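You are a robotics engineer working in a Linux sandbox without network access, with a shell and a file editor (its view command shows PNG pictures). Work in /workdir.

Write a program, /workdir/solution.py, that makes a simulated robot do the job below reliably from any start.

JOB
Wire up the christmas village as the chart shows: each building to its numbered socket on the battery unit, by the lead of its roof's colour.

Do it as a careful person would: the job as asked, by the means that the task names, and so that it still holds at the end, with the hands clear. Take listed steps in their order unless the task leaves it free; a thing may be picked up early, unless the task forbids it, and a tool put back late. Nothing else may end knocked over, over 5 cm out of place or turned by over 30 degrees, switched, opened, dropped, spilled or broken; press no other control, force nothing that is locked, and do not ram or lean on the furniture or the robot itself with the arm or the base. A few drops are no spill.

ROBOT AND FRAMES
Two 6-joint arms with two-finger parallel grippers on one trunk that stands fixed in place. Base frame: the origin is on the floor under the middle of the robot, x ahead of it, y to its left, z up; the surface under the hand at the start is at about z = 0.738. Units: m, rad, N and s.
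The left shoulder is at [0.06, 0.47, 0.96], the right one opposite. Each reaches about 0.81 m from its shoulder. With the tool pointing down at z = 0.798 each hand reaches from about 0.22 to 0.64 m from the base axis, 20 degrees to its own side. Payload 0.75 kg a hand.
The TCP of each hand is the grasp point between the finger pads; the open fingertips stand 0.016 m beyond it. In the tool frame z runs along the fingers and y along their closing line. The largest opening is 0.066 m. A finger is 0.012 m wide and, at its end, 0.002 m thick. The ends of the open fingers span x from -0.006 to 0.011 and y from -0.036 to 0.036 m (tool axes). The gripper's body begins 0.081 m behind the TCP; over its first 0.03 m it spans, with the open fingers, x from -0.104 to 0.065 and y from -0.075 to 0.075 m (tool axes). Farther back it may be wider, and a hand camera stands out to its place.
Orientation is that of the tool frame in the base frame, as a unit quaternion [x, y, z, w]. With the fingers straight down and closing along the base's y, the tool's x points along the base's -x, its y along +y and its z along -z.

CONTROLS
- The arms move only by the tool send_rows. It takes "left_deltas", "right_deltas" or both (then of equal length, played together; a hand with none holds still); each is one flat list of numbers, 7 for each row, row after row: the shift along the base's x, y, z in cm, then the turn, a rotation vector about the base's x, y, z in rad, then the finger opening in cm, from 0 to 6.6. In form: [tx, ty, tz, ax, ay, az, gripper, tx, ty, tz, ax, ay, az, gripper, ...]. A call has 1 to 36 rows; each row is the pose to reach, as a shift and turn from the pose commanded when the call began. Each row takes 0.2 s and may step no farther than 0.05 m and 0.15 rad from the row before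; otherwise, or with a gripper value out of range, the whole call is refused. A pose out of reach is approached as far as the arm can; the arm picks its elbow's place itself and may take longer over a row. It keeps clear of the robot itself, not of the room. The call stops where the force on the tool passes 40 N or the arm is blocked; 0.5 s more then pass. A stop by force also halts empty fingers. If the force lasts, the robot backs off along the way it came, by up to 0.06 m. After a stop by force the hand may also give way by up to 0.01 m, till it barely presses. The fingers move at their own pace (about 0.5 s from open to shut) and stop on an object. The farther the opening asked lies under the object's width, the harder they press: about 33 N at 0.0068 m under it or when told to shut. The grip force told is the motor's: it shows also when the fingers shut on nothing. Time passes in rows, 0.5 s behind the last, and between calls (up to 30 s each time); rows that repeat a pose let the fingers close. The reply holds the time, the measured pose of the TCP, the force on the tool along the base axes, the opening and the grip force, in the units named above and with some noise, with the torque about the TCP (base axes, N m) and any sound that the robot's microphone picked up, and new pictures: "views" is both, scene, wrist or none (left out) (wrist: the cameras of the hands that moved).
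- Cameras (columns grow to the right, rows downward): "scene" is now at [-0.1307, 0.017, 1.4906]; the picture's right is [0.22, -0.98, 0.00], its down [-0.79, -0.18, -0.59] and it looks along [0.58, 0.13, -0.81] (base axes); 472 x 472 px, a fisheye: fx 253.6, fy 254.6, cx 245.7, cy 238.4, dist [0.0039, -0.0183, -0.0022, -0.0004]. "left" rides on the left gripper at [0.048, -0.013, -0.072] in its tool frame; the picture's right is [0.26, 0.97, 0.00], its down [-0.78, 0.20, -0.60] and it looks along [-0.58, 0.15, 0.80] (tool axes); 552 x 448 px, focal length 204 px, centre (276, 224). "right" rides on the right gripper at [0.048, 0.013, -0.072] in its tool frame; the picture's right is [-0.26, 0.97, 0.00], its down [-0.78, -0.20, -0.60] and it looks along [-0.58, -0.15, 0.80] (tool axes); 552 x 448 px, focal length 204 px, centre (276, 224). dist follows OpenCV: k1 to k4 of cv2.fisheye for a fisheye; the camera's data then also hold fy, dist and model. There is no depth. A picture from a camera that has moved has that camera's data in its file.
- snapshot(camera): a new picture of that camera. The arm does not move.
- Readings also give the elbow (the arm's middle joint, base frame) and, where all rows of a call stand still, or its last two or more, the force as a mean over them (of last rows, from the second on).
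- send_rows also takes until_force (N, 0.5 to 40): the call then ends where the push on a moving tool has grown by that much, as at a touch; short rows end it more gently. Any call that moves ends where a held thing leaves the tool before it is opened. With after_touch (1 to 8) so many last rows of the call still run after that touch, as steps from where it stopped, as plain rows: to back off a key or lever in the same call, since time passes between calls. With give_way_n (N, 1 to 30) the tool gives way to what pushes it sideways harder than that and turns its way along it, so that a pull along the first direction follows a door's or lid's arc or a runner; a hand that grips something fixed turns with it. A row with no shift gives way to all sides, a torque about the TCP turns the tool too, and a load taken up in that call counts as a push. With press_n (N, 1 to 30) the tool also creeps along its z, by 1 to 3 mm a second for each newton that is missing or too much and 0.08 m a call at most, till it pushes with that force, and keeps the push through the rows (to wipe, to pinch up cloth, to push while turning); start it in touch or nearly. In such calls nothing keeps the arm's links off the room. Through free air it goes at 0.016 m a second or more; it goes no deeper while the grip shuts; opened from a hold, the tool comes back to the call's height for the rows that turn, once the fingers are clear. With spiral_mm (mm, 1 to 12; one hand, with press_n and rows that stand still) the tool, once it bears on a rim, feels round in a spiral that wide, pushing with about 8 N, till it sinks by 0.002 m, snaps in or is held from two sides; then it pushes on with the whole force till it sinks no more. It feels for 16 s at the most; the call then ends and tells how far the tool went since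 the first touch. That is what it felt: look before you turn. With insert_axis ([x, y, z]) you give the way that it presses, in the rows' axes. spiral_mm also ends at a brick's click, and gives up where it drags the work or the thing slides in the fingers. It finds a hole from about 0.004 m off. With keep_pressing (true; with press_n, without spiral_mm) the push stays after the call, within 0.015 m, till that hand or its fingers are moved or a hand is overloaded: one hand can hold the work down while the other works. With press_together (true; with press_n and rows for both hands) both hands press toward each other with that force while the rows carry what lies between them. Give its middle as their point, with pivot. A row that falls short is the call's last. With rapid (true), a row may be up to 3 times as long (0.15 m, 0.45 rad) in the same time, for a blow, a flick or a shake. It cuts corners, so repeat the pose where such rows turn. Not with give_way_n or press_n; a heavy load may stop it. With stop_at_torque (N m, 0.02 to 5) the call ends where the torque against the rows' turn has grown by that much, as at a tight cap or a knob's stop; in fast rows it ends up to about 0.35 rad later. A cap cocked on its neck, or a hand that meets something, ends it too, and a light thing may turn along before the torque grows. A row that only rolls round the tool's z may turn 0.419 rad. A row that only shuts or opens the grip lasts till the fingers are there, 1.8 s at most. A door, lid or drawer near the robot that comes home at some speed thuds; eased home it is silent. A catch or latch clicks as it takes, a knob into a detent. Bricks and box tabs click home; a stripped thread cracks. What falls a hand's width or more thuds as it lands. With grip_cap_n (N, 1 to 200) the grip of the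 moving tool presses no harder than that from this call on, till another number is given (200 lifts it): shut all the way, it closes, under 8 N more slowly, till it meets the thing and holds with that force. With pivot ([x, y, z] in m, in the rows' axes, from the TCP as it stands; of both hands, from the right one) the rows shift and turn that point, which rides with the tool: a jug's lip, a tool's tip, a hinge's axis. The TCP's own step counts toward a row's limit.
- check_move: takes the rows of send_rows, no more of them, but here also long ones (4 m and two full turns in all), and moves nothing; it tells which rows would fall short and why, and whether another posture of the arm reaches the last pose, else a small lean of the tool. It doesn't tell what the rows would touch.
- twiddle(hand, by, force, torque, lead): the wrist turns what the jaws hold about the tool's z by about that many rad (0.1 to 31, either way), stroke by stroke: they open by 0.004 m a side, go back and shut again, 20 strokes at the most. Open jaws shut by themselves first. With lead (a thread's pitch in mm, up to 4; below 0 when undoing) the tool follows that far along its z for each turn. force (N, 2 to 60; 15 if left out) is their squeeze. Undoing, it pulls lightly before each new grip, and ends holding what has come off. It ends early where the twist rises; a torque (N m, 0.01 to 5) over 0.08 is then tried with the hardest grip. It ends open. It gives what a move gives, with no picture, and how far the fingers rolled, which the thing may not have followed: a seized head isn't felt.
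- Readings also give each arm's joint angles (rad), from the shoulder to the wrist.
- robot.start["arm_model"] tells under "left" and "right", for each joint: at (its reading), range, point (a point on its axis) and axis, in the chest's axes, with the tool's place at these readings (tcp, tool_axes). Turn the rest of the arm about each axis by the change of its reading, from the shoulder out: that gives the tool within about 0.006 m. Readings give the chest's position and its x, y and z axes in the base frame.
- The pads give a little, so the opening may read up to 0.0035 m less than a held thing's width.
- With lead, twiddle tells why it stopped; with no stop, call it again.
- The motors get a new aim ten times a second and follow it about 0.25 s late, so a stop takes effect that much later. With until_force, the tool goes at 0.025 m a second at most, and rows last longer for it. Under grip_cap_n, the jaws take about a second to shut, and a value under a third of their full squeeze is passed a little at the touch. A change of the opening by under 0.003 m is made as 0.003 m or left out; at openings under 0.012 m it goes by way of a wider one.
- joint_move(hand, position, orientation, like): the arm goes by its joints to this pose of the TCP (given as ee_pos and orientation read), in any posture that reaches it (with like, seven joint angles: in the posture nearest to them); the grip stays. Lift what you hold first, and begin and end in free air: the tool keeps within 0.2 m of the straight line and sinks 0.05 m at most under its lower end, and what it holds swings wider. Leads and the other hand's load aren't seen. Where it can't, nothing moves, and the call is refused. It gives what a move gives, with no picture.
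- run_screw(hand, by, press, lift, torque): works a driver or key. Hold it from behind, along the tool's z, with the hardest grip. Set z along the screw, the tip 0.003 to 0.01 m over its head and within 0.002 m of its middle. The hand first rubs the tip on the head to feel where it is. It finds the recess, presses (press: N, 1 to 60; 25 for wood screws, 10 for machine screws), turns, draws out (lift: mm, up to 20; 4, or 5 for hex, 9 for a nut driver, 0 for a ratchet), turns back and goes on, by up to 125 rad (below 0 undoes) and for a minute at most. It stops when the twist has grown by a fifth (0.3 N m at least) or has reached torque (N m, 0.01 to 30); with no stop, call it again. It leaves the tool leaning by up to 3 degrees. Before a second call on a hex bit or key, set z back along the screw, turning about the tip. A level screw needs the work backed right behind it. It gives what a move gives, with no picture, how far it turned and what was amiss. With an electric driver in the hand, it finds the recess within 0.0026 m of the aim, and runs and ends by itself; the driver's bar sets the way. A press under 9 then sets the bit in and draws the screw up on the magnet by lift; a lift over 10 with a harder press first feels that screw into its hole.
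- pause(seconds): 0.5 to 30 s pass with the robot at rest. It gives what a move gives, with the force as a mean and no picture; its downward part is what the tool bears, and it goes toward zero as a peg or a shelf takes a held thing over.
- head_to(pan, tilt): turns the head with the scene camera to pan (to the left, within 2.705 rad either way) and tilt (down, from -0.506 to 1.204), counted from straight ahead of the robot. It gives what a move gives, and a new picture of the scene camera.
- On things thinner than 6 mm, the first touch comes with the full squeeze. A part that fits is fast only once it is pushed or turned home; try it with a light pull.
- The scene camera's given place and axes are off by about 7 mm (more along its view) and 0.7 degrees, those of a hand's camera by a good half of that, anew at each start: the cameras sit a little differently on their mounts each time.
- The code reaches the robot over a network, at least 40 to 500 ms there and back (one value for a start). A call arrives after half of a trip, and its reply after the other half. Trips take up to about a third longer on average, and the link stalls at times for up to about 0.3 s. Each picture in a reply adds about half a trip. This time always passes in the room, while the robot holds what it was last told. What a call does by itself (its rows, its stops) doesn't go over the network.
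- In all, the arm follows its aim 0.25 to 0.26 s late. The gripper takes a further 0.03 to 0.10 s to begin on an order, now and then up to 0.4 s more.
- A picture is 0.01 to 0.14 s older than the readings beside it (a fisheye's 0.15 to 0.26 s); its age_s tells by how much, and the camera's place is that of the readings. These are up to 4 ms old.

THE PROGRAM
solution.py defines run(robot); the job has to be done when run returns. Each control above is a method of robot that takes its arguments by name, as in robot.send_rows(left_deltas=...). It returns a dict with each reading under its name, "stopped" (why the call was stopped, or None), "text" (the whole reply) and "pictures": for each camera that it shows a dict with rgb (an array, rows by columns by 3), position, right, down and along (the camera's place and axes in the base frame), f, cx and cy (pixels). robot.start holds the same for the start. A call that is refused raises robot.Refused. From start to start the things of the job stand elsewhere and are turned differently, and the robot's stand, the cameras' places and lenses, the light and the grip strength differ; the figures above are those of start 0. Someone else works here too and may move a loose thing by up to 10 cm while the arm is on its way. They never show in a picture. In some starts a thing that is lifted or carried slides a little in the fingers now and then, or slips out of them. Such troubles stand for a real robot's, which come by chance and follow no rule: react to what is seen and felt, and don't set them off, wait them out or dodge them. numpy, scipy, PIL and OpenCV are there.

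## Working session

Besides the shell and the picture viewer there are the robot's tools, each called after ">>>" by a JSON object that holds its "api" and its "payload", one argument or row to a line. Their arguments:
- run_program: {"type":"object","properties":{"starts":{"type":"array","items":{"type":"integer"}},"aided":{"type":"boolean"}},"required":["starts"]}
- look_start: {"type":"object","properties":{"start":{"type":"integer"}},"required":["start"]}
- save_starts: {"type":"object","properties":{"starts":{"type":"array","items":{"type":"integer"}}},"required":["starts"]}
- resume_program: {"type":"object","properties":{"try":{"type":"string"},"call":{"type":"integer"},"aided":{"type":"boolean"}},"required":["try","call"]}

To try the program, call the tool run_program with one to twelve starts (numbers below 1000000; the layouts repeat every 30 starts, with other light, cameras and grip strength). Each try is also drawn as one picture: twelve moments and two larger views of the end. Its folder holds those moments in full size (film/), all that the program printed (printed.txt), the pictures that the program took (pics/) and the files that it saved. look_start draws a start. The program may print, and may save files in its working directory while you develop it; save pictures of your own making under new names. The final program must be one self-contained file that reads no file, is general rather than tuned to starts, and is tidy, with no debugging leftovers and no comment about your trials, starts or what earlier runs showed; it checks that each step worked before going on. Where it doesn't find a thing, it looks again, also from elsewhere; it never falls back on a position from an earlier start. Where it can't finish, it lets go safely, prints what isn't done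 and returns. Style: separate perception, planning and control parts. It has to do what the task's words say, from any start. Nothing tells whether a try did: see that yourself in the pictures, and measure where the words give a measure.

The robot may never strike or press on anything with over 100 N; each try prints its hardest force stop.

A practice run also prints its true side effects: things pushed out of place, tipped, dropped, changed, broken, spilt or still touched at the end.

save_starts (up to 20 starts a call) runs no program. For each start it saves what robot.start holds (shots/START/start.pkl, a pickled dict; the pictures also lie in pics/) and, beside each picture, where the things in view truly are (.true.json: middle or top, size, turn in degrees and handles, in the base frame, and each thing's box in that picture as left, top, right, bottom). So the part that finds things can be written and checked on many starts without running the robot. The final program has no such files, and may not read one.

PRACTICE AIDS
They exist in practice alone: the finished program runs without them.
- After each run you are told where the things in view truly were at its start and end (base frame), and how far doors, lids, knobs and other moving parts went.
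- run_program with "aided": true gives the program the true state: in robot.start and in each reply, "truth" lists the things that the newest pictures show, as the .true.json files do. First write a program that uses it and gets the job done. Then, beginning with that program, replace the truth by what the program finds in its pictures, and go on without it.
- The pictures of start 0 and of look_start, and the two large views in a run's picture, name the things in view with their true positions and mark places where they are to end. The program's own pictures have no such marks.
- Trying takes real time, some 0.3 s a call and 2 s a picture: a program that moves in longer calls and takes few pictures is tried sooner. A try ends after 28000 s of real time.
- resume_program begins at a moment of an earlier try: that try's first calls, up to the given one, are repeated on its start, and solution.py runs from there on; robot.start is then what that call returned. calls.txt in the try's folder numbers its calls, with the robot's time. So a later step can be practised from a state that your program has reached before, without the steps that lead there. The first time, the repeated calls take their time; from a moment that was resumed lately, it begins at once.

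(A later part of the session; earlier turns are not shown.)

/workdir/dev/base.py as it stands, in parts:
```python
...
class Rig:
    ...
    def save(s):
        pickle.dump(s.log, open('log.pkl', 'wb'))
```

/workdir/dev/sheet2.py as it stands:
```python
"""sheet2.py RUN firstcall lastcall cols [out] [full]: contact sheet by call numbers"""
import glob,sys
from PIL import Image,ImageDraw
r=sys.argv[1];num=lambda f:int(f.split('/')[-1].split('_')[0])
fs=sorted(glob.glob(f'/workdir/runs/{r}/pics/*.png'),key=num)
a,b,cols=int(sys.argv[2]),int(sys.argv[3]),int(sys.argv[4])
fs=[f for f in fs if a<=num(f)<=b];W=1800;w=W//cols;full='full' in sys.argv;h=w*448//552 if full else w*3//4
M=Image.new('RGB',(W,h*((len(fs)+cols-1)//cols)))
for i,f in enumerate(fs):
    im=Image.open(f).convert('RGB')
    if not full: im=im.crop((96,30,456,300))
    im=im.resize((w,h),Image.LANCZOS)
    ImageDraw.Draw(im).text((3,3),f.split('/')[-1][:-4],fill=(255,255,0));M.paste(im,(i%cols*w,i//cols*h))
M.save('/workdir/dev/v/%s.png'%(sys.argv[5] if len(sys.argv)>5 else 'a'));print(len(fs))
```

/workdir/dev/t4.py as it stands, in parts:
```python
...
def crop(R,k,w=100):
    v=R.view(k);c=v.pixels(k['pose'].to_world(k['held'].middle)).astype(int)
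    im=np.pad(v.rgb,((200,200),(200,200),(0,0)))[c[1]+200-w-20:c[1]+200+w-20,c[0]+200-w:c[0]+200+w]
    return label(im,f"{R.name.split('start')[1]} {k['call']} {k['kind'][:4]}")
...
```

```bash
cd /workdir && sed -n 2121,2373p solution.py | cut -c1-170
```

```text
        corners, sightings = self.village.unit.to_world(UNIT_MARKINGS), []
        for distances in ((0.17, 0.22, 0.28), (0.25, 0.32)):
            postures = hand.planner.viewpoints(corners, looking_down(range(0, 360, 30), (42, 58, 75)), distances, True)
            for posture in varied(postures, hand.arm.posture, 11):
                with suppress(Setback):
                    hand.go(posture)
                    view = hand.arm.look()
                    sightings += filter(None, [sight_unit(view, self.village.unit)])
            if len(sightings) >= 7:
                break
        if len(sightings) < 4:
            raise Setback(f"the {hand.arm.hand} camera can't make out the battery unit")
        hand.arm.calibration.white = np.median([white_of_marks(sighting) for sighting in sightings], 0)
        self.sightings += sightings
        self.fit()

    def fit(self):
        self.village.table, marks = adjust(self.sightings, self.village.table)
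        self.village.unit = unit_from_marks(marks)
        return marks

    def buildings_about(self, place, hand=None):
        place = np.r_[place[:2], self.village.table + BASE_HEIGHT]
        view = self.look_at(spread_about(place + [0.01, 0, 0.03], 0.07, 0.15, 0.03),
                            looking_down((-30, -15, 0, 15, 30), (50, 60)), (0.28, 0.33), hand)
        return [seen for seen in (find_buildings(view, place, 0.15, 0.3) if view else [])
                if np.linalg.norm(seen.frame.p - view.camera.p) < 0.45]

    def look_for_buildings(self, place, hand=None):
        found = self.buildings_about(place, hand)
        if found:
            view = found[0].view
            self.buildings_seen += found
            self.sightings.append(Sighting(view, [seen.colour for seen in found], BASE_HEIGHT,
                                           np.array([seen.frame.p for seen in found])))
            view.calibration.white = np.median([seen.white for seen in self.buildings_seen
                                                if seen.view.calibration is view.calibration], 0)

    def look_down_on(self, place):
        return self.look_at(spread_about(np.r_[place[:2], self.village.table], 0.05, 0.05),
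                            looking_down(range(0, 360, 60), (75,)) + [-UP], (0.21, 0.26))

    def unit_about(self, frame):
        view = self.look_at(frame.to_world(UNIT_MARKINGS), looking_down(range(0, 360, 30), (58, 75)), (0.25, 0.31))
        return view and locate_unit(view, self.village.face, frame, 0.12, 0.6)

    def look_again(self, end):
        """Make sure of the places of the battery unit and of an end's building, which may have been moved."""
        village, sockets = self.village, socket_places()
        found = self.unit_about(village.unit)
        if found and np.abs(found.to_world(sockets) - village.unit.to_world(sockets)).max() > NOTABLE_SHIFT:
            village.unit = self.unit_about(found) or village.unit
        for seen in [] if end.at_unit else self.buildings_about(village.socket(end).p):
            if seen.colour == end.colour and np.linalg.norm(seen.frame.p - village.socket(end).p) > NOTABLE_SHIFT:
                village.buildings[end.colour] = seen.frame

    def check_connections(self):
        """Look at all the sockets once more; gives the ends whose plugs have come out."""
        village, unseen, empty = self.village, set(self.village.seated), set()
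        for end in sorted(unseen, key=lambda end: -village.socket(end).p[1]):
            view = end in unseen and self.look_at(spread_about(village.socket(end).p, 0.03, 0.1, 0.02),
                                                  looking_down((-30, 0, 30), (55, 65)), (0.27, 0.31))
            for other in list(unseen) if view else []:
                hole = village.socket(other).p
                if in_plain_sight(view, hole):
                    unseen.remove(other)
                    if shows_empty(view, hole) and not plug_stands_in(view, hole, other.colour):
                        empty.add(other)
        village.seated -= empty
        village.unsnapped -= empty
        return empty

    def read_chart(self):
        village = self.village
        middle = np.mean([frame.p for frame in village.buildings.values()], 0) + [0.24, 0, 0.13]
        for aside, up, hand in product((0, 0.15, -0.15), (0, 0.06), self.hands.values()):
            view = self.look_at(spread_about(middle + [0, aside, up], 0.02, 0.2, 0.12),
                                looking_down((-20, 0, 20), (30, 38)), (0.42, 0.48), hand)
            village.chart = view and read_chart(view, middle + [0, aside, 0])
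            if village.chart:
                return
        raise Setback("the chart could not be read")

    def look_for_plugs(self, place, colour=None):
        """Look down on a place, for this colour also under cords; plugs that no longer show are marked as gone."""
        village = self.village
        view = self.look_down_on(place)
        if view is None:
            return []
        found = find_plugs(view, village)
        if not colour:
            village.overlaps += overlaps(view, village)
        elif not any(plug.colour == colour and plug.score > SURE for plug in found):
            found += [replace(plug, score=min(plug.score, SURE))
                      for plug in find_plugs(unveiled(view, colour), village) if plug.colour == colour]
        for plug in village.loose:
            if in_plain_sight(view, plug.middle):
                plug.score = 0.0
        former, cords = village.cords, cords_below(view, village.table)
        village.cords = np.vstack([former[~in_plain_sight(view, former)], cords[in_plain_sight(view, cords)]])
        fair = [plug for plug in found if plug.score > 2 * LIKELY]
        village.loose = fair + [plug for plug in village.loose if not any(
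            other.colour == plug.colour and (not plug.score or np.linalg.norm(other.middle - plug.middle) < 0.025)
            for other in fair)]
        return found

    def inspect(self, plug):
        """Look from three sides at what seems to be a plug; gives it as it lies or hangs, or None."""
        points, views = spread_about(plug.middle + 0.02 * unit(plug.seen_from - plug.middle), 0.035, 0.035, 0.03), []
        for azimuth in (0, 120, 240):
            directions = looking_down((azimuth - 25, azimuth, azimuth + 25), (64, 72))
            views += filter(None, [self.look_at(points, directions, (0.18, 0.22, 0.26))])
        if len(views) < 2:
            return None
        found = plug_in_space(views, plug)
        if found.score > LIKELY and all(block.distance(found.middle) > 0.004 for block in self.village.uprights()):
            return self.village.lying(found) or found
        return None

    def find_lead(self, colour, warily):
        """The loose plugs of a colour: looked for where they last were, then all over the table."""
        village, refuted = self.village, []
        known = village.plugs(colour)
        likely = known[0].middle if known else village.unit.p + [-0.06, 0.18 * village.side(colour), 0]
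        grid = [village.unit.p + [x, y, 0] for x, y in product((-0.13, 0.03, 0.13), np.arange(-0.45, 0.46, 0.15))]
        places, doubtful = [likely] + sorted(grid, key=lambda place: np.linalg.norm(place - likely)), []
        for count, place in enumerate(places, 1):
            plugs = [plug for plug in self.look_for_plugs(place, colour) if plug.colour == colour]
            if not warily and any(plug.score > SURE for plug in plugs):
                return [plug for plug in plugs if plug.score > SURE]
            doubtful = sorted(doubtful + [replace(plug) for plug in plugs], key=lambda plug: plug.score)
            worth_a_look = FAINT if count in (8, 15, len(places)) else 2 * LIKELY
            while doubtful and doubtful[-1].score > worth_a_look and len(refuted) < count:
                plug = doubtful.pop()
                if all(np.linalg.norm(plug.middle - other) > 0.015 for other in refuted):
                    if found := self.inspect(plug):
                        return [found]
                    refuted.append(plug.middle)
        raise Setback(f"no loose {colour} plug was found")


# ----------------------------------------------------------------------------
# The job
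# ----------------------------------------------------------------------------

MOST_FAILURES, MOST_FAILURES_IN_ALL = 6, 16         # for one end, and for the whole job
PINCH_FIRST = (2, 4)                                # after so many failures, a plug by a wall is first drawn off it


class Job:
    def __init__(self, robot):
        self.village = Village()
        self.arms = {name: Arm(robot, name) for name in SIDE}
        self.hands = {name: Hand(arm, self.village) for name, arm in self.arms.items()}
        self.survey = Survey(robot, self.hands, self.village)
        self.troubles = {}                  # what last went wrong at each end

    def run(self):
        try:
            self.survey.first_look()
            self.wire_up()
            if self.survey.check_connections():
                self.wire_up()
        except Setback as setback:
            print(f"Stopped: {setback}.")
        finally:
            self.clear_hands()
        self.report()

    def wire_up(self):
        """Make all connections; one that has failed three times waits for the others."""
        order, failures = working_order(self.village), Counter()
        while sum(failures.values()) < MOST_FAILURES_IN_ALL:
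            pending = [end for end in order if end not in self.village.seated and failures[end] < MOST_FAILURES]
            if not pending:
                return
            end = next_end(sorted(pending, key=lambda end: failures[end] // 3), self.village, self.arms.values())
            try:
                self.connect(end, failures[end])
            except Setback as setback:
                failures[end] += 1
                self.troubles[end] = str(setback)
                for hand in self.hands.values():
                    hand.recover()
            for hand in self.hands.values():
                hand.planner.tried.clear()

    def connect(self, end, failures):
        """Take a plug and put it in; one that no hand can take for that is first laid otherwise."""
        if failures:
            self.survey.look_again(end)
        socket, laid = self.village.socket(end), None
        takers = [hand for hand in self.hands.values() if hand.planner.difficulty(end) < np.inf]
        for _ in range(3 if takers else 0):
            plugs = inner_first(self.survey.find_lead(end.colour, warily=failures and not laid), socket)
            if laid:
                plugs.sort(key=lambda plug: np.linalg.norm(plug.middle - laid.middle))
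            for plug in plugs:
                hand = self.village.lying(plug) and self.take(plug, partial(PlugPlanner.grasps_for, socket=socket))
                if hand:
                    return hand.plug_in(end)
                if laid := self.lay_otherwise(plug, takers, failures):
                    break
            else:
                break
        raise Setback("the plug or its socket is out of reach")

    def lay_otherwise(self, plug, takers, failures):
        """Move a plug, after failures also from against a wall; gives it about as it lies then, or None."""
        def drawn_out():
            return self.village.lying(plug) and self.take(plug, PlugPlanner.pinches, Hand.draw_out)

        if failures in PINCH_FIRST and self.village.off_the_wall(plug).any() and drawn_out():
            return plug
        hand = self.take(plug, partial(PlugPlanner.grasps, grasps=MOVING_GRASPS))
        if not hand and failures:
            if drawn_out():
                return plug
            hand = self.take(plug, PlugPlanner.wall_grasps)
        return hand and hand.lay(hand if hand in takers else takers[0])

    def take(self, plug, options, action=Hand.pick):
        """Take a plug by the best option that the hands' planners offer; gives the hand that did, or None."""
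        choices = [(hand, option) for hand in self.hands.values() for option in options(hand.planner, plug)]
        if not choices:
            return None
        hand, option = min(choices, key=lambda choice: choice[1].cost)
        plug.score = 0.0
        action(self.survey.use(hand), plug, option)
        return hand

    def clear_hands(self):
        for hand, _ in product(self.hands.values(), range(2)):
            try:
                if hand.held:
                    hand.recover()
                hand.park()
            except Setback:
                hand.recover()

    def report(self):
        village = self.village
        for end in (End(colour, at_unit) for colour, at_unit in product(COLOURS, (False, True))):
            if end not in village.seated:
                why = self.troubles.get(end, "not begun" if end.colour in village.buildings else "no building found")
                print(f"Not done: the {end} ({why}).")
            elif end in village.unsnapped:
                print(f"Not done: the {end} (the plug stands in its socket, but has not snapped home).")
        print(f"{len(village.seated - village.unsnapped)} of {2 * SOCKETS} plugs are home in their sockets.")


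def run(robot):
    Job(robot).run()
```

```bash
cd /workdir && md5sum solution.py && for r in 068_start7989 067_start8923 068_start6296 068_start6779 067_start6114; do echo "== $r"; ls runs/$r/pics/*.png | sed 's#.*/##; s/.png//; s/_left/L/; s/_right/R/; s/_scene/S/' | sort -n | tr '\n' ' '; echo; done
```

```text
febd5a6c0d1ff8356fffd8059b4871c3  solution.py
== 068_start7989
000L 000R 000S 006S 007S 010R 014R 019R 027R 031R 035R 038R 042R 048R 053R 057R 062R 066R 069R 077L 082L 085L 090L 095L 099L 102L 107L 110L 113L 117L 124L 127L 131L 134L 138L 141L 144L 150R 153R 157R 160R 165R 167R 175R 179R 181R 183R 200R 205R 211R 213R 220R 224R 226R 228R 242R 258R 278R 283R 287R 289R 296R 299R 302R 304R 306R 325R 329R 334R 336R 343R 346R 348R 350R 368R 372R 378R 380R 387R 389R 392R 394R 396R 420R 425R 429R 431R 438R 441R 443R 445R 466R 472L 476L 478L 485L 489L 491L 493L 515L 519L 524L 526L 533L 536L 538L 540L 564L 566L 568L 577L 579L 581L 590L 593L 595L 604L 606L 608L 617L 619L 621L 631L 633L 635L 645L 654R 660L 664L 669L 672L 677R 680R 683R 693R 695R 697R 710R 715R 717R 726R 729R 731R 733R 751R 756L 761L 763L 776L 778L 780L 806R 812L 815L 818L 821L 824L 829L 831L 839L 842L 845L 847L 849L 867L 871L 875L 877L 885L 887L 891L 893L 895L 909L 913L 917L 919L 925L 927L 940L 945L 947L 954L 957L 959L 961L 977L 981L 985L 987L 993L 997L 999L 1001L 1019L 1023L 1026L 1031R 1034R 
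== 067_start8923
000L 000R 000S 006S 007S 011R 016R 020R 024R 028R 032R 036R 041R 045R 048R 053R 058R 061R 065R 072L 075L 079L 083L 086L 091L 095L 098L 103L 107L 110L 115L 118L 122L 125L 129L 132L 139R 143R 149L 155R 159R 161R 169R 172R 175R 177R 194R 199R 203R 205R 214R 217R 219R 222R 237R 241R 245R 247R 260R 275R 282L 284L 293L 295L 298L 300L 302L 322L 328R 332R 334R 340R 355R 362L 364L 371L 374L 376L 378L 396L 400L 407R 409R 416R 419R 421R 423R 441R 445R 449R 451R 459R 462R 464R 466R 484R 489L 493L 495L 502L 505L 508L 510L 532L 537L 541L 543L 550L 553L 555L 557L 572L 576L 580L 582L 589L 592L 594L 596L 614L 618L 622L 624L 632L 635L 637L 639L 655L 659L 663L 665L 678L 680L 682L 699L 702L 705L 709L 712L 715L 719L 721L 728L 730L 732L 749L 752L 755L 758L 761L 764L 768L 770L 781L 783L 785L 802L 806L 808L 815L 818L 820L 822L 838L 842L 845L 848L 851L 854L 857L 861L 863L 875L 877L 879L 896L 899L 902L 905L 908L 911L 915L 917L 927L 929L 931L 948L 951L 954L 957L 960L 963L 967L 969L 982L 984L 987L 989L 991L 1008L 1012L 1015L 1018L 1021L 1027R 
== 068_start6296
000L 000R 000S 007S 008S 012R 015R 019R 023R 027R 031R 035R 038R 042R 047R 051R 055R 058R 062R 069L 072L 077L 081L 085L 089L 092L 096L 099L 104L 108L 114L 117L 121L 124L 128L 135R 139R 142R 145R 150R 152R 160R 163R 166R 168R 187R 192R 196R 198R 206R 209R 211R 214R 230R 234R 238R 240R 249R 251R 253R 278R 281R 284R 288R 291R 294R 298R 300R 315R 318R 320R 322R 350R 354R 357R 361R 364R 367R 370R 375R 379R 382R 385R 390L 396R 399R 402R 419R 422R 425R 428R 436R 452R 456R 472R 478R 480R 487R 489R 492R 494R 496R 515R 519R 523R 525R 533R 536R 538R 540R 558R 564L 568L 570L 577L 580L 582L 584L 605L 609L 613L 615L 622L 626L 628L 630L 647L 651L 655L 657L 665L 668L 670L 672L 689L 693L 697L 700L 707L 710L 712L 714L 734L 738L 743L 745L 752L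 755L 757L 759L 777L 781L 786L 788L 795L 798L 800L 802L 819L 823L 830R 833R 836R 847R 849R 862R 867R 869R 876R 878R 881R 883R 885R 899R 915R 920L 923L 926L 929L 932L 938R 
== 068_start6779
000L 000R 000S 006S 007S 011R 014R 019R 023R 027R 032R 036R 040R 044R 048R 052R 057R 060R 064R 071L 074L 078L 084L 088L 091L 096L 100L 103L 107L 110L 115L 119L 122L 126L 129L 132L 138R 142R 145R 148R 153R 155R 163R 166R 169R 171R 190R 195R 200R 203R 210R 213R 216R 218R 237R 241R 246R 248R 255R 259R 261R 263R 284R 288R 293R 295R 302R 306R 308R 310R 312R 332R 336R 340R 342R 349R 352R 354R 356R 374R 378R 382R 385R 392R 395R 397R 399R 418R 423L 428L 430L 437L 440L 442L 444L 466L 470L 474L 476L 484L 486L 488L 491L 493L 495L 515L 519L 523L 525L 532L 535L 537L 560L 564L 567L 570L 573L 576L 580L 582L 589L 592L 595L 597L 616L 620L 624L 626L 640L 642L 644L 668L 671L 674L 677L 680L 684L 686L 700L 702L 704L 727L 730L 733L 737L 740L 744L 746L 754L 757L 759L 761L 784L 788L 792L 794L 805L 808L 811L 814L 817L 821L 825L 827L 834L 837L 839L 841L 857L 862L 867L 869L 877L 880L 882L 884L 901L 906L 909L 912L 915L 921R 
== 067_start6114
000L 000R 000S 007S 008S 011R 016R 021R 026R 031R 035R 039R 043R 049R 053R 057R 062R 066R 070R 077L 080L 084L 089L 092L 096L 099L 104L 109L 112L 119L 124L 127L 133R 139L 145R 148R 152R 155R 160R 162R 168R 172R 174R 176R 198R 202R 208R 210R 217R 220R 222R 224R 244R 248R 252R 254R 262R 265R 267R 269R 289R 293R 297R 299R 312R 314R 317R 319R 321R 339R 344R 348R 350R 357R 361R 363R 365R 388R 392R 396R 398R 406R 409R 411R 413R 430R 435L 439L 441L 448L 464L 471R 473R 481R 484R 486R 488R 519R 525L 530L 532L 539L 541L 558L 563L 565L 585R 591L 595L 598L 601L 606L 608L 616L 631L 637R 639R 653R 655R 657R 661R 663R 665R 677R 688R 710R 715L 719L 721L 728L 730L 734L 736L 738L 755L 759L 763L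 765L 772L 777L 779L 781L 805L 809L 814L 816L 825L 828L 830L 832L 849L 853L 857L 859L 866L 869L 872L 874L 892L 896L 899L 905R 908R 911R 
```

```bash
cd /workdir && python dev/sheet2.py 068_start7989 150 560 10 a && python dev/sheet2.py 068_start7989 561 980 10 b
```

```text
70
80
```

View /workdir/dev/v/a.png

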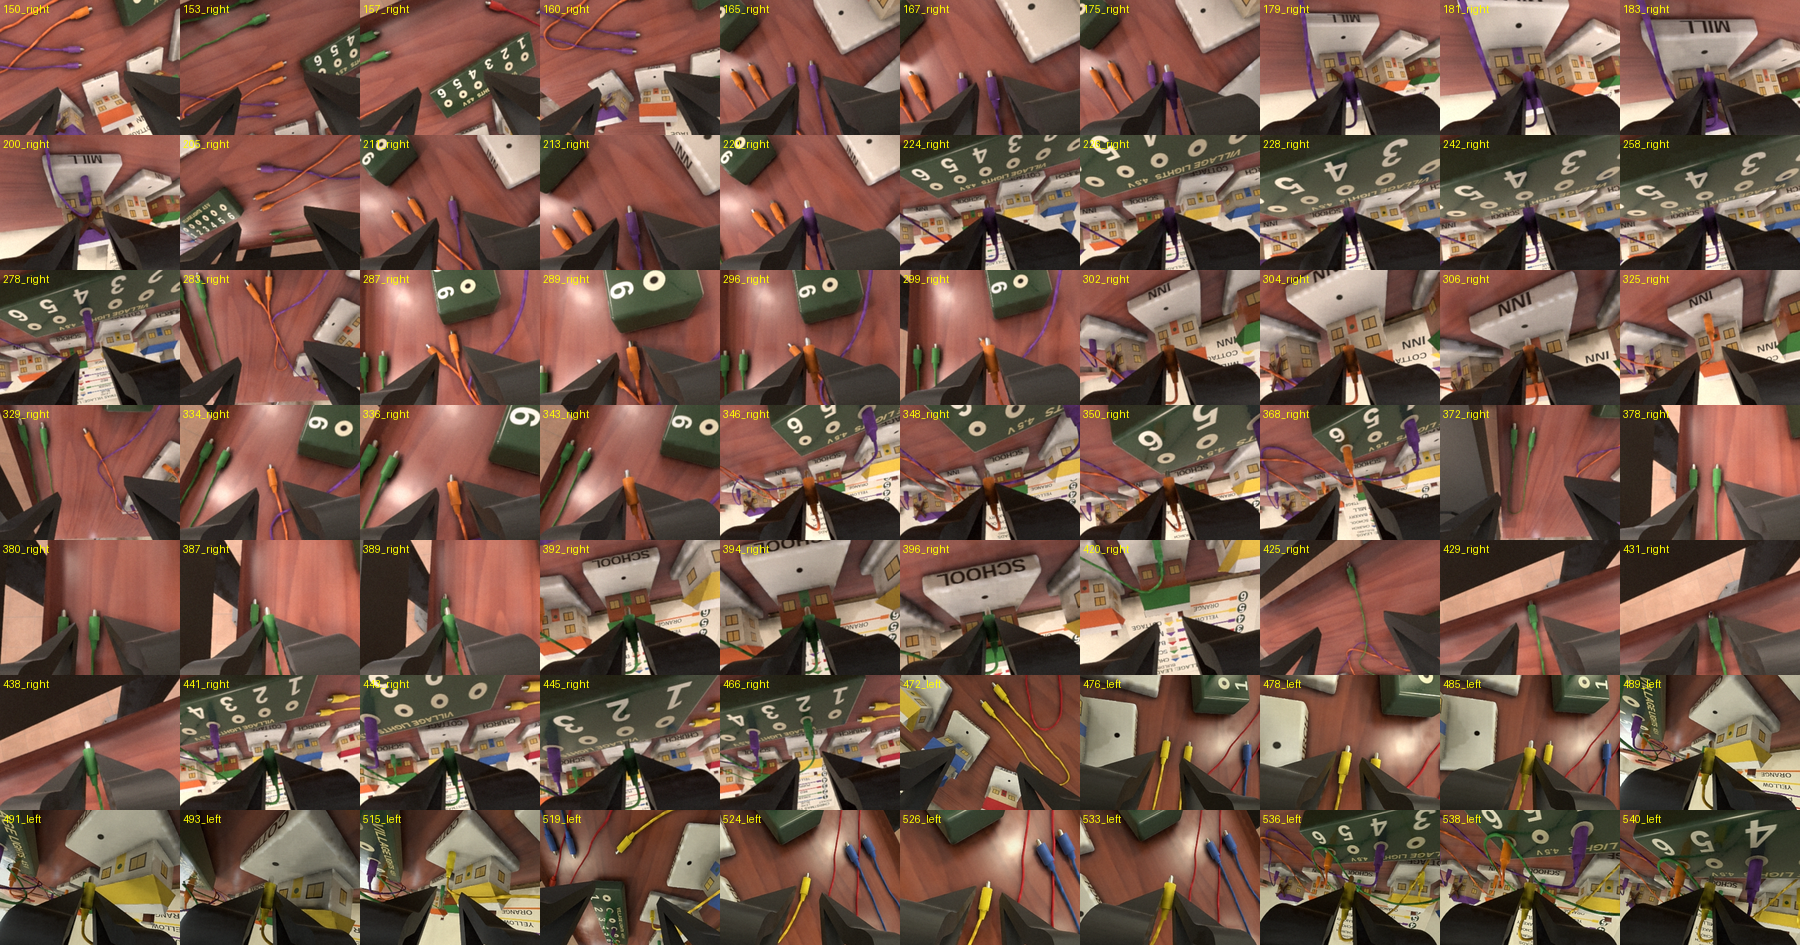

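View /workdir/dev/v/b.png

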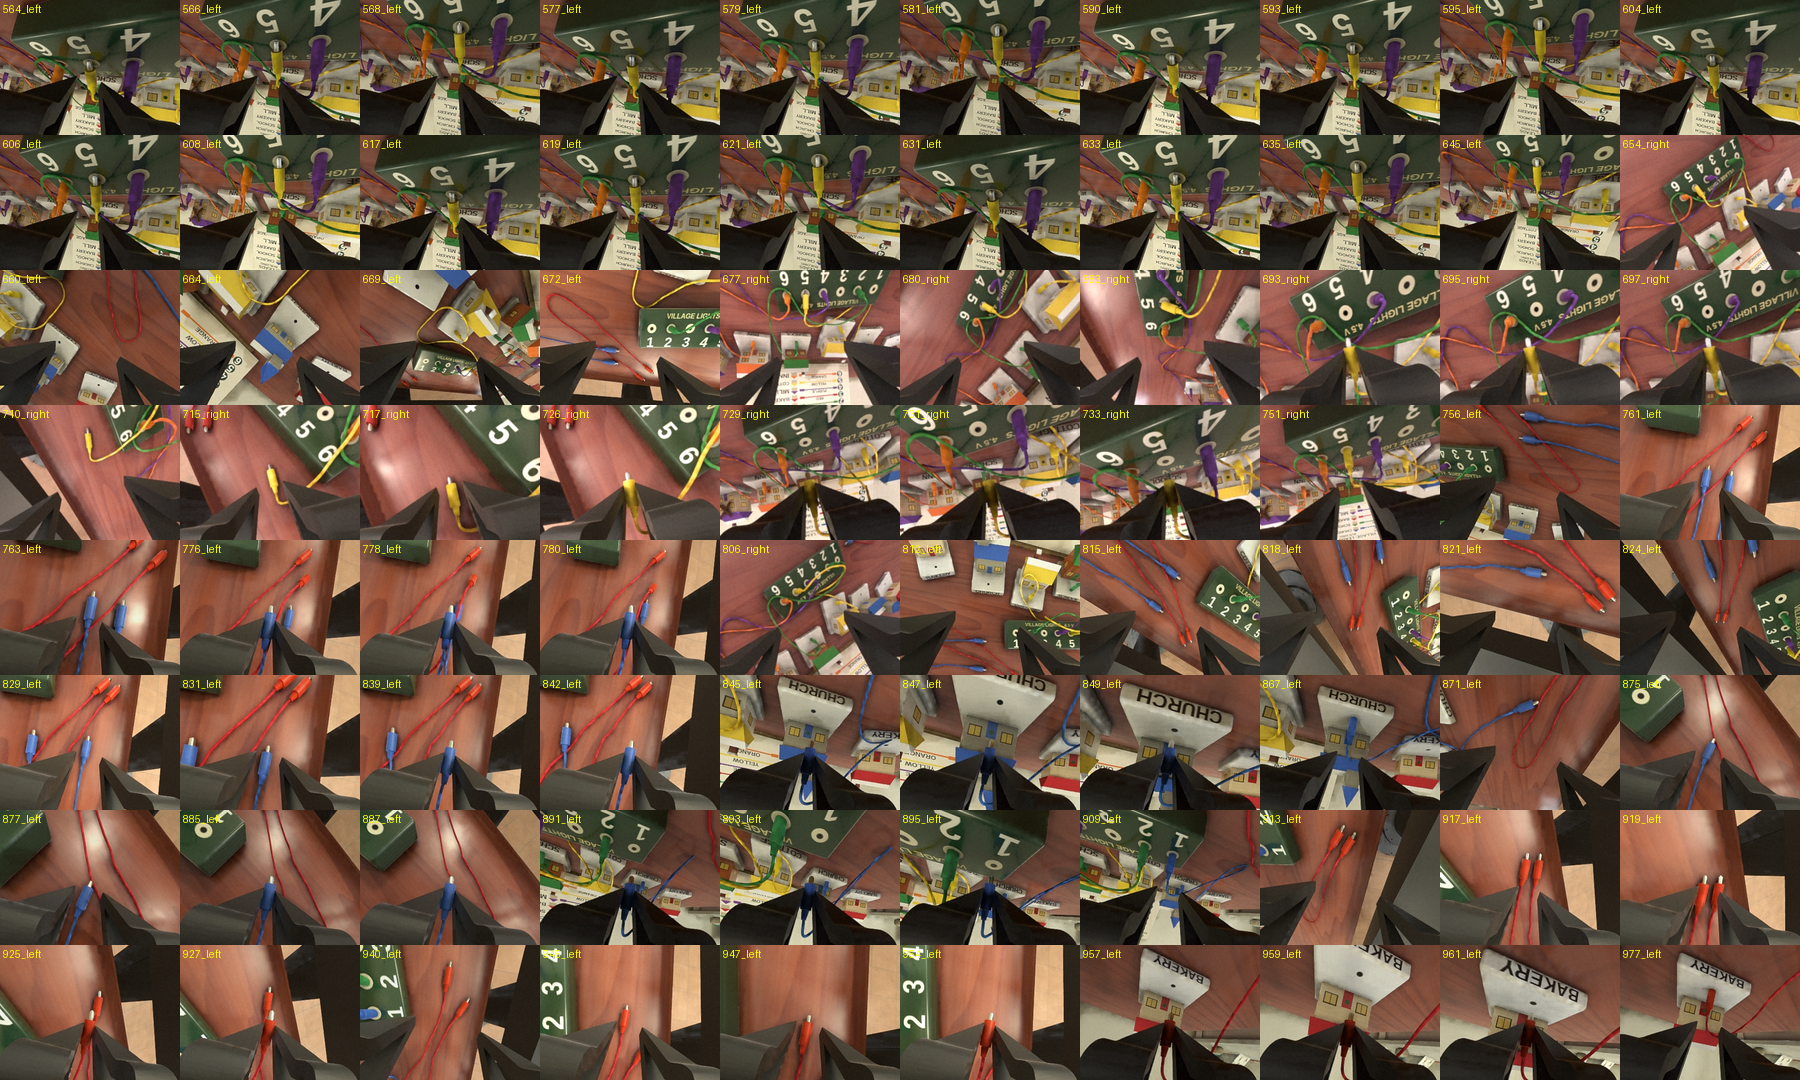

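```bash
cd /workdir && cat > dev/sheet3.py <<'E'
"""sheet3.py out cols RUN:a-b,c-d RUN:..."""
import glob,sys
from PIL import Image,ImageDraw
num=lambda f:int(f.split('/')[-1].split('_')[0]);fs=[]
for arg in sys.argv[3:]:
    r,rs=arg.split(':');rs=[tuple(map(int,x.split('-'))) for x in rs.split(',')]
    fs+=[f for f in sorted(glob.glob(f'/workdir/runs/06[78]_start{r}/pics/*.png'),key=num) if any(a<=num(f)<=b for a,b in rs)]
cols=int(sys.argv[2]);W=1800;w=W//cols;h=w*3//4
M=Image.new('RGB',(W,h*((len(fs)+cols-1)//cols)))
for i,f in enumerate(fs):
    im=Image.open(f).convert('RGB').crop((96,30,456,300)).resize((w,h),Image.LANCZOS)
    ImageDraw.Draw(im).text((3,3),f.split('/')[-3][9:]+' '+f.split('/')[-1][:-4],fill=(255,255,0));M.paste(im,(i%cols*w,i//cols*h))
M.save('/workdir/dev/v/%s.png'%sys.argv[1]);print(len(fs))
E
python dev/sheet3.py a 10 8923:241-284,328-364,659-1008 && python dev/sheet3.py b 10 6296:234-515,823-915 6114:435-710
```

```text
86
105
```

View /workdir/dev/v/a.png

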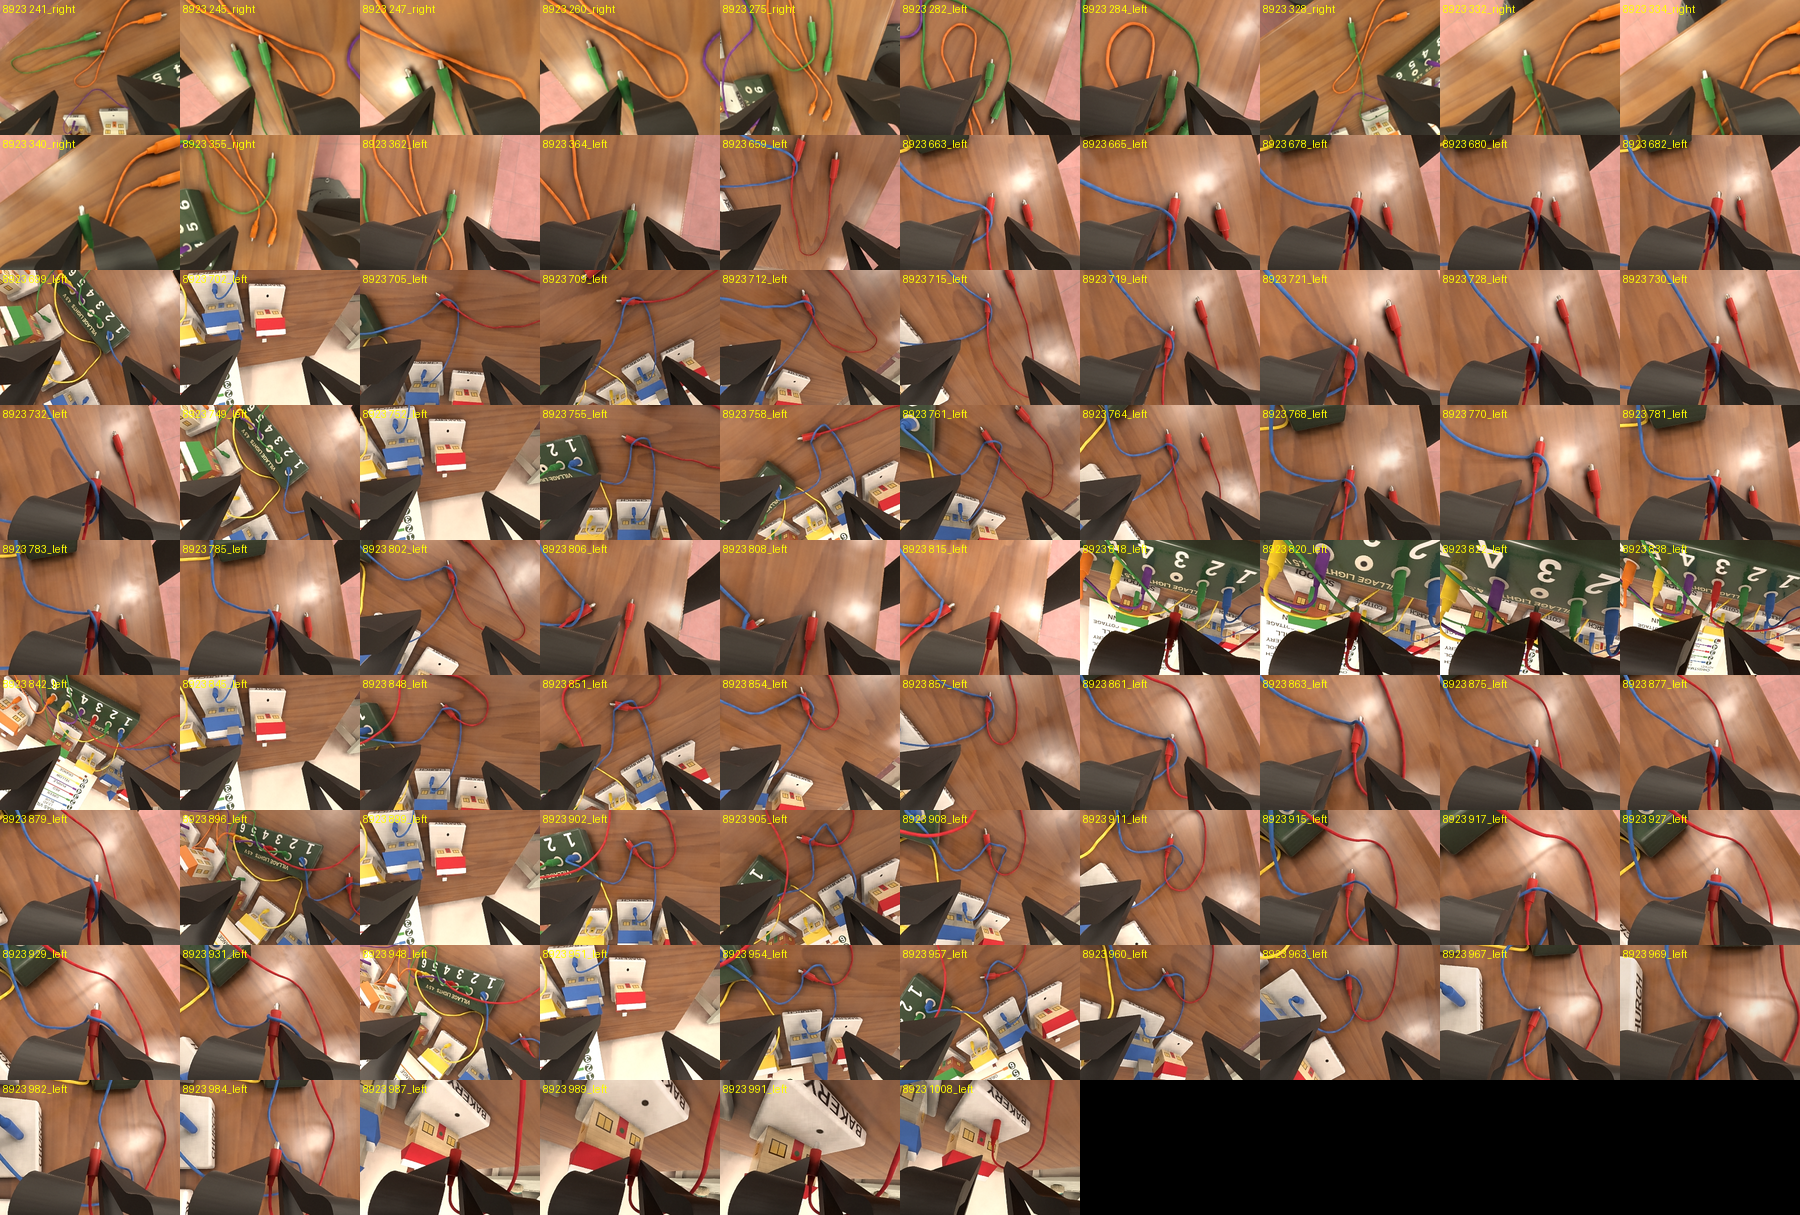

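View /workdir/dev/v/b.png

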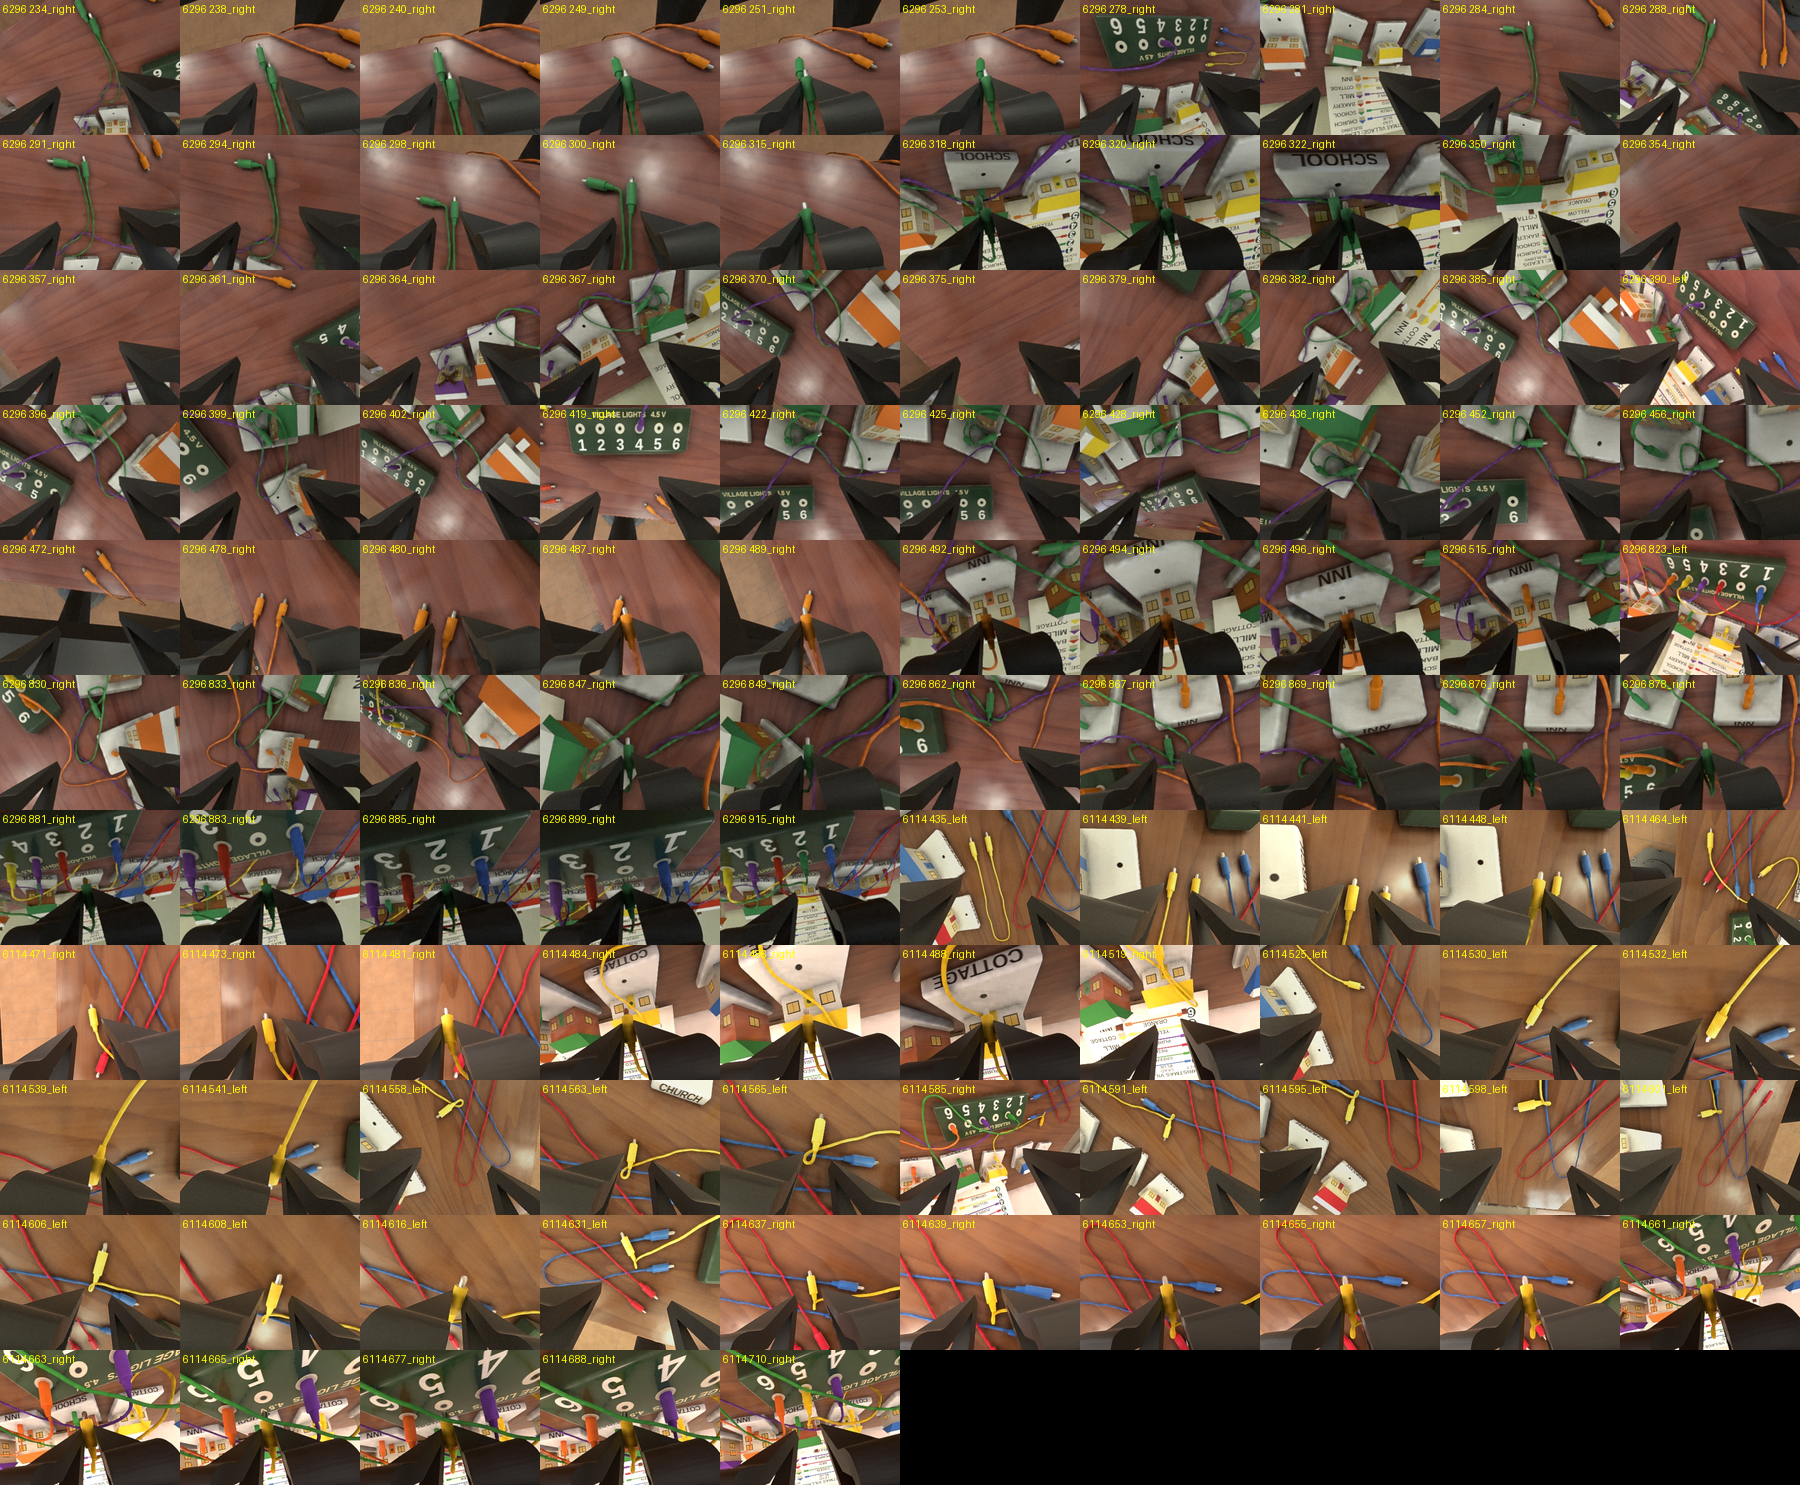

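```bash
cd /workdir && md5sum solution.py && cmp solution.py runs/068_start6779/solution.py && cmp solution.py runs/067_start8923/solution.py && echo same && python dev/sheet3.py a 10 6779:519-857
```

```text
febd5a6c0d1ff8356fffd8059b4871c3  solution.py
same
63
```

View /workdir/dev/v/a.png

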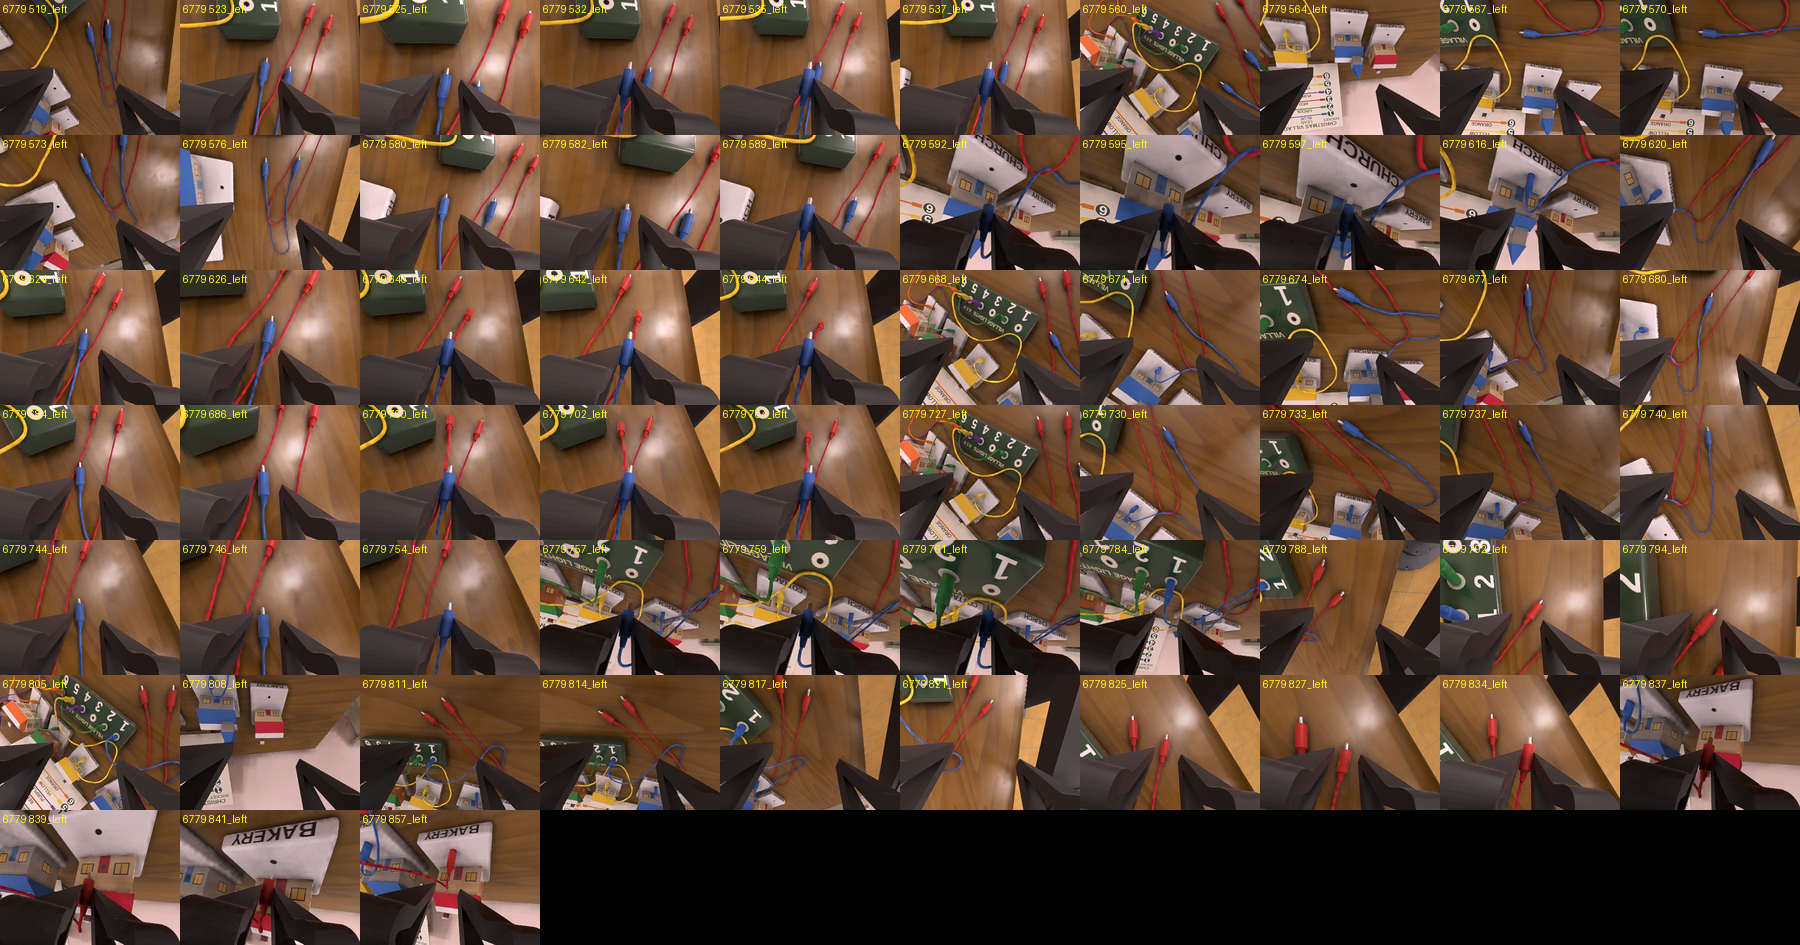

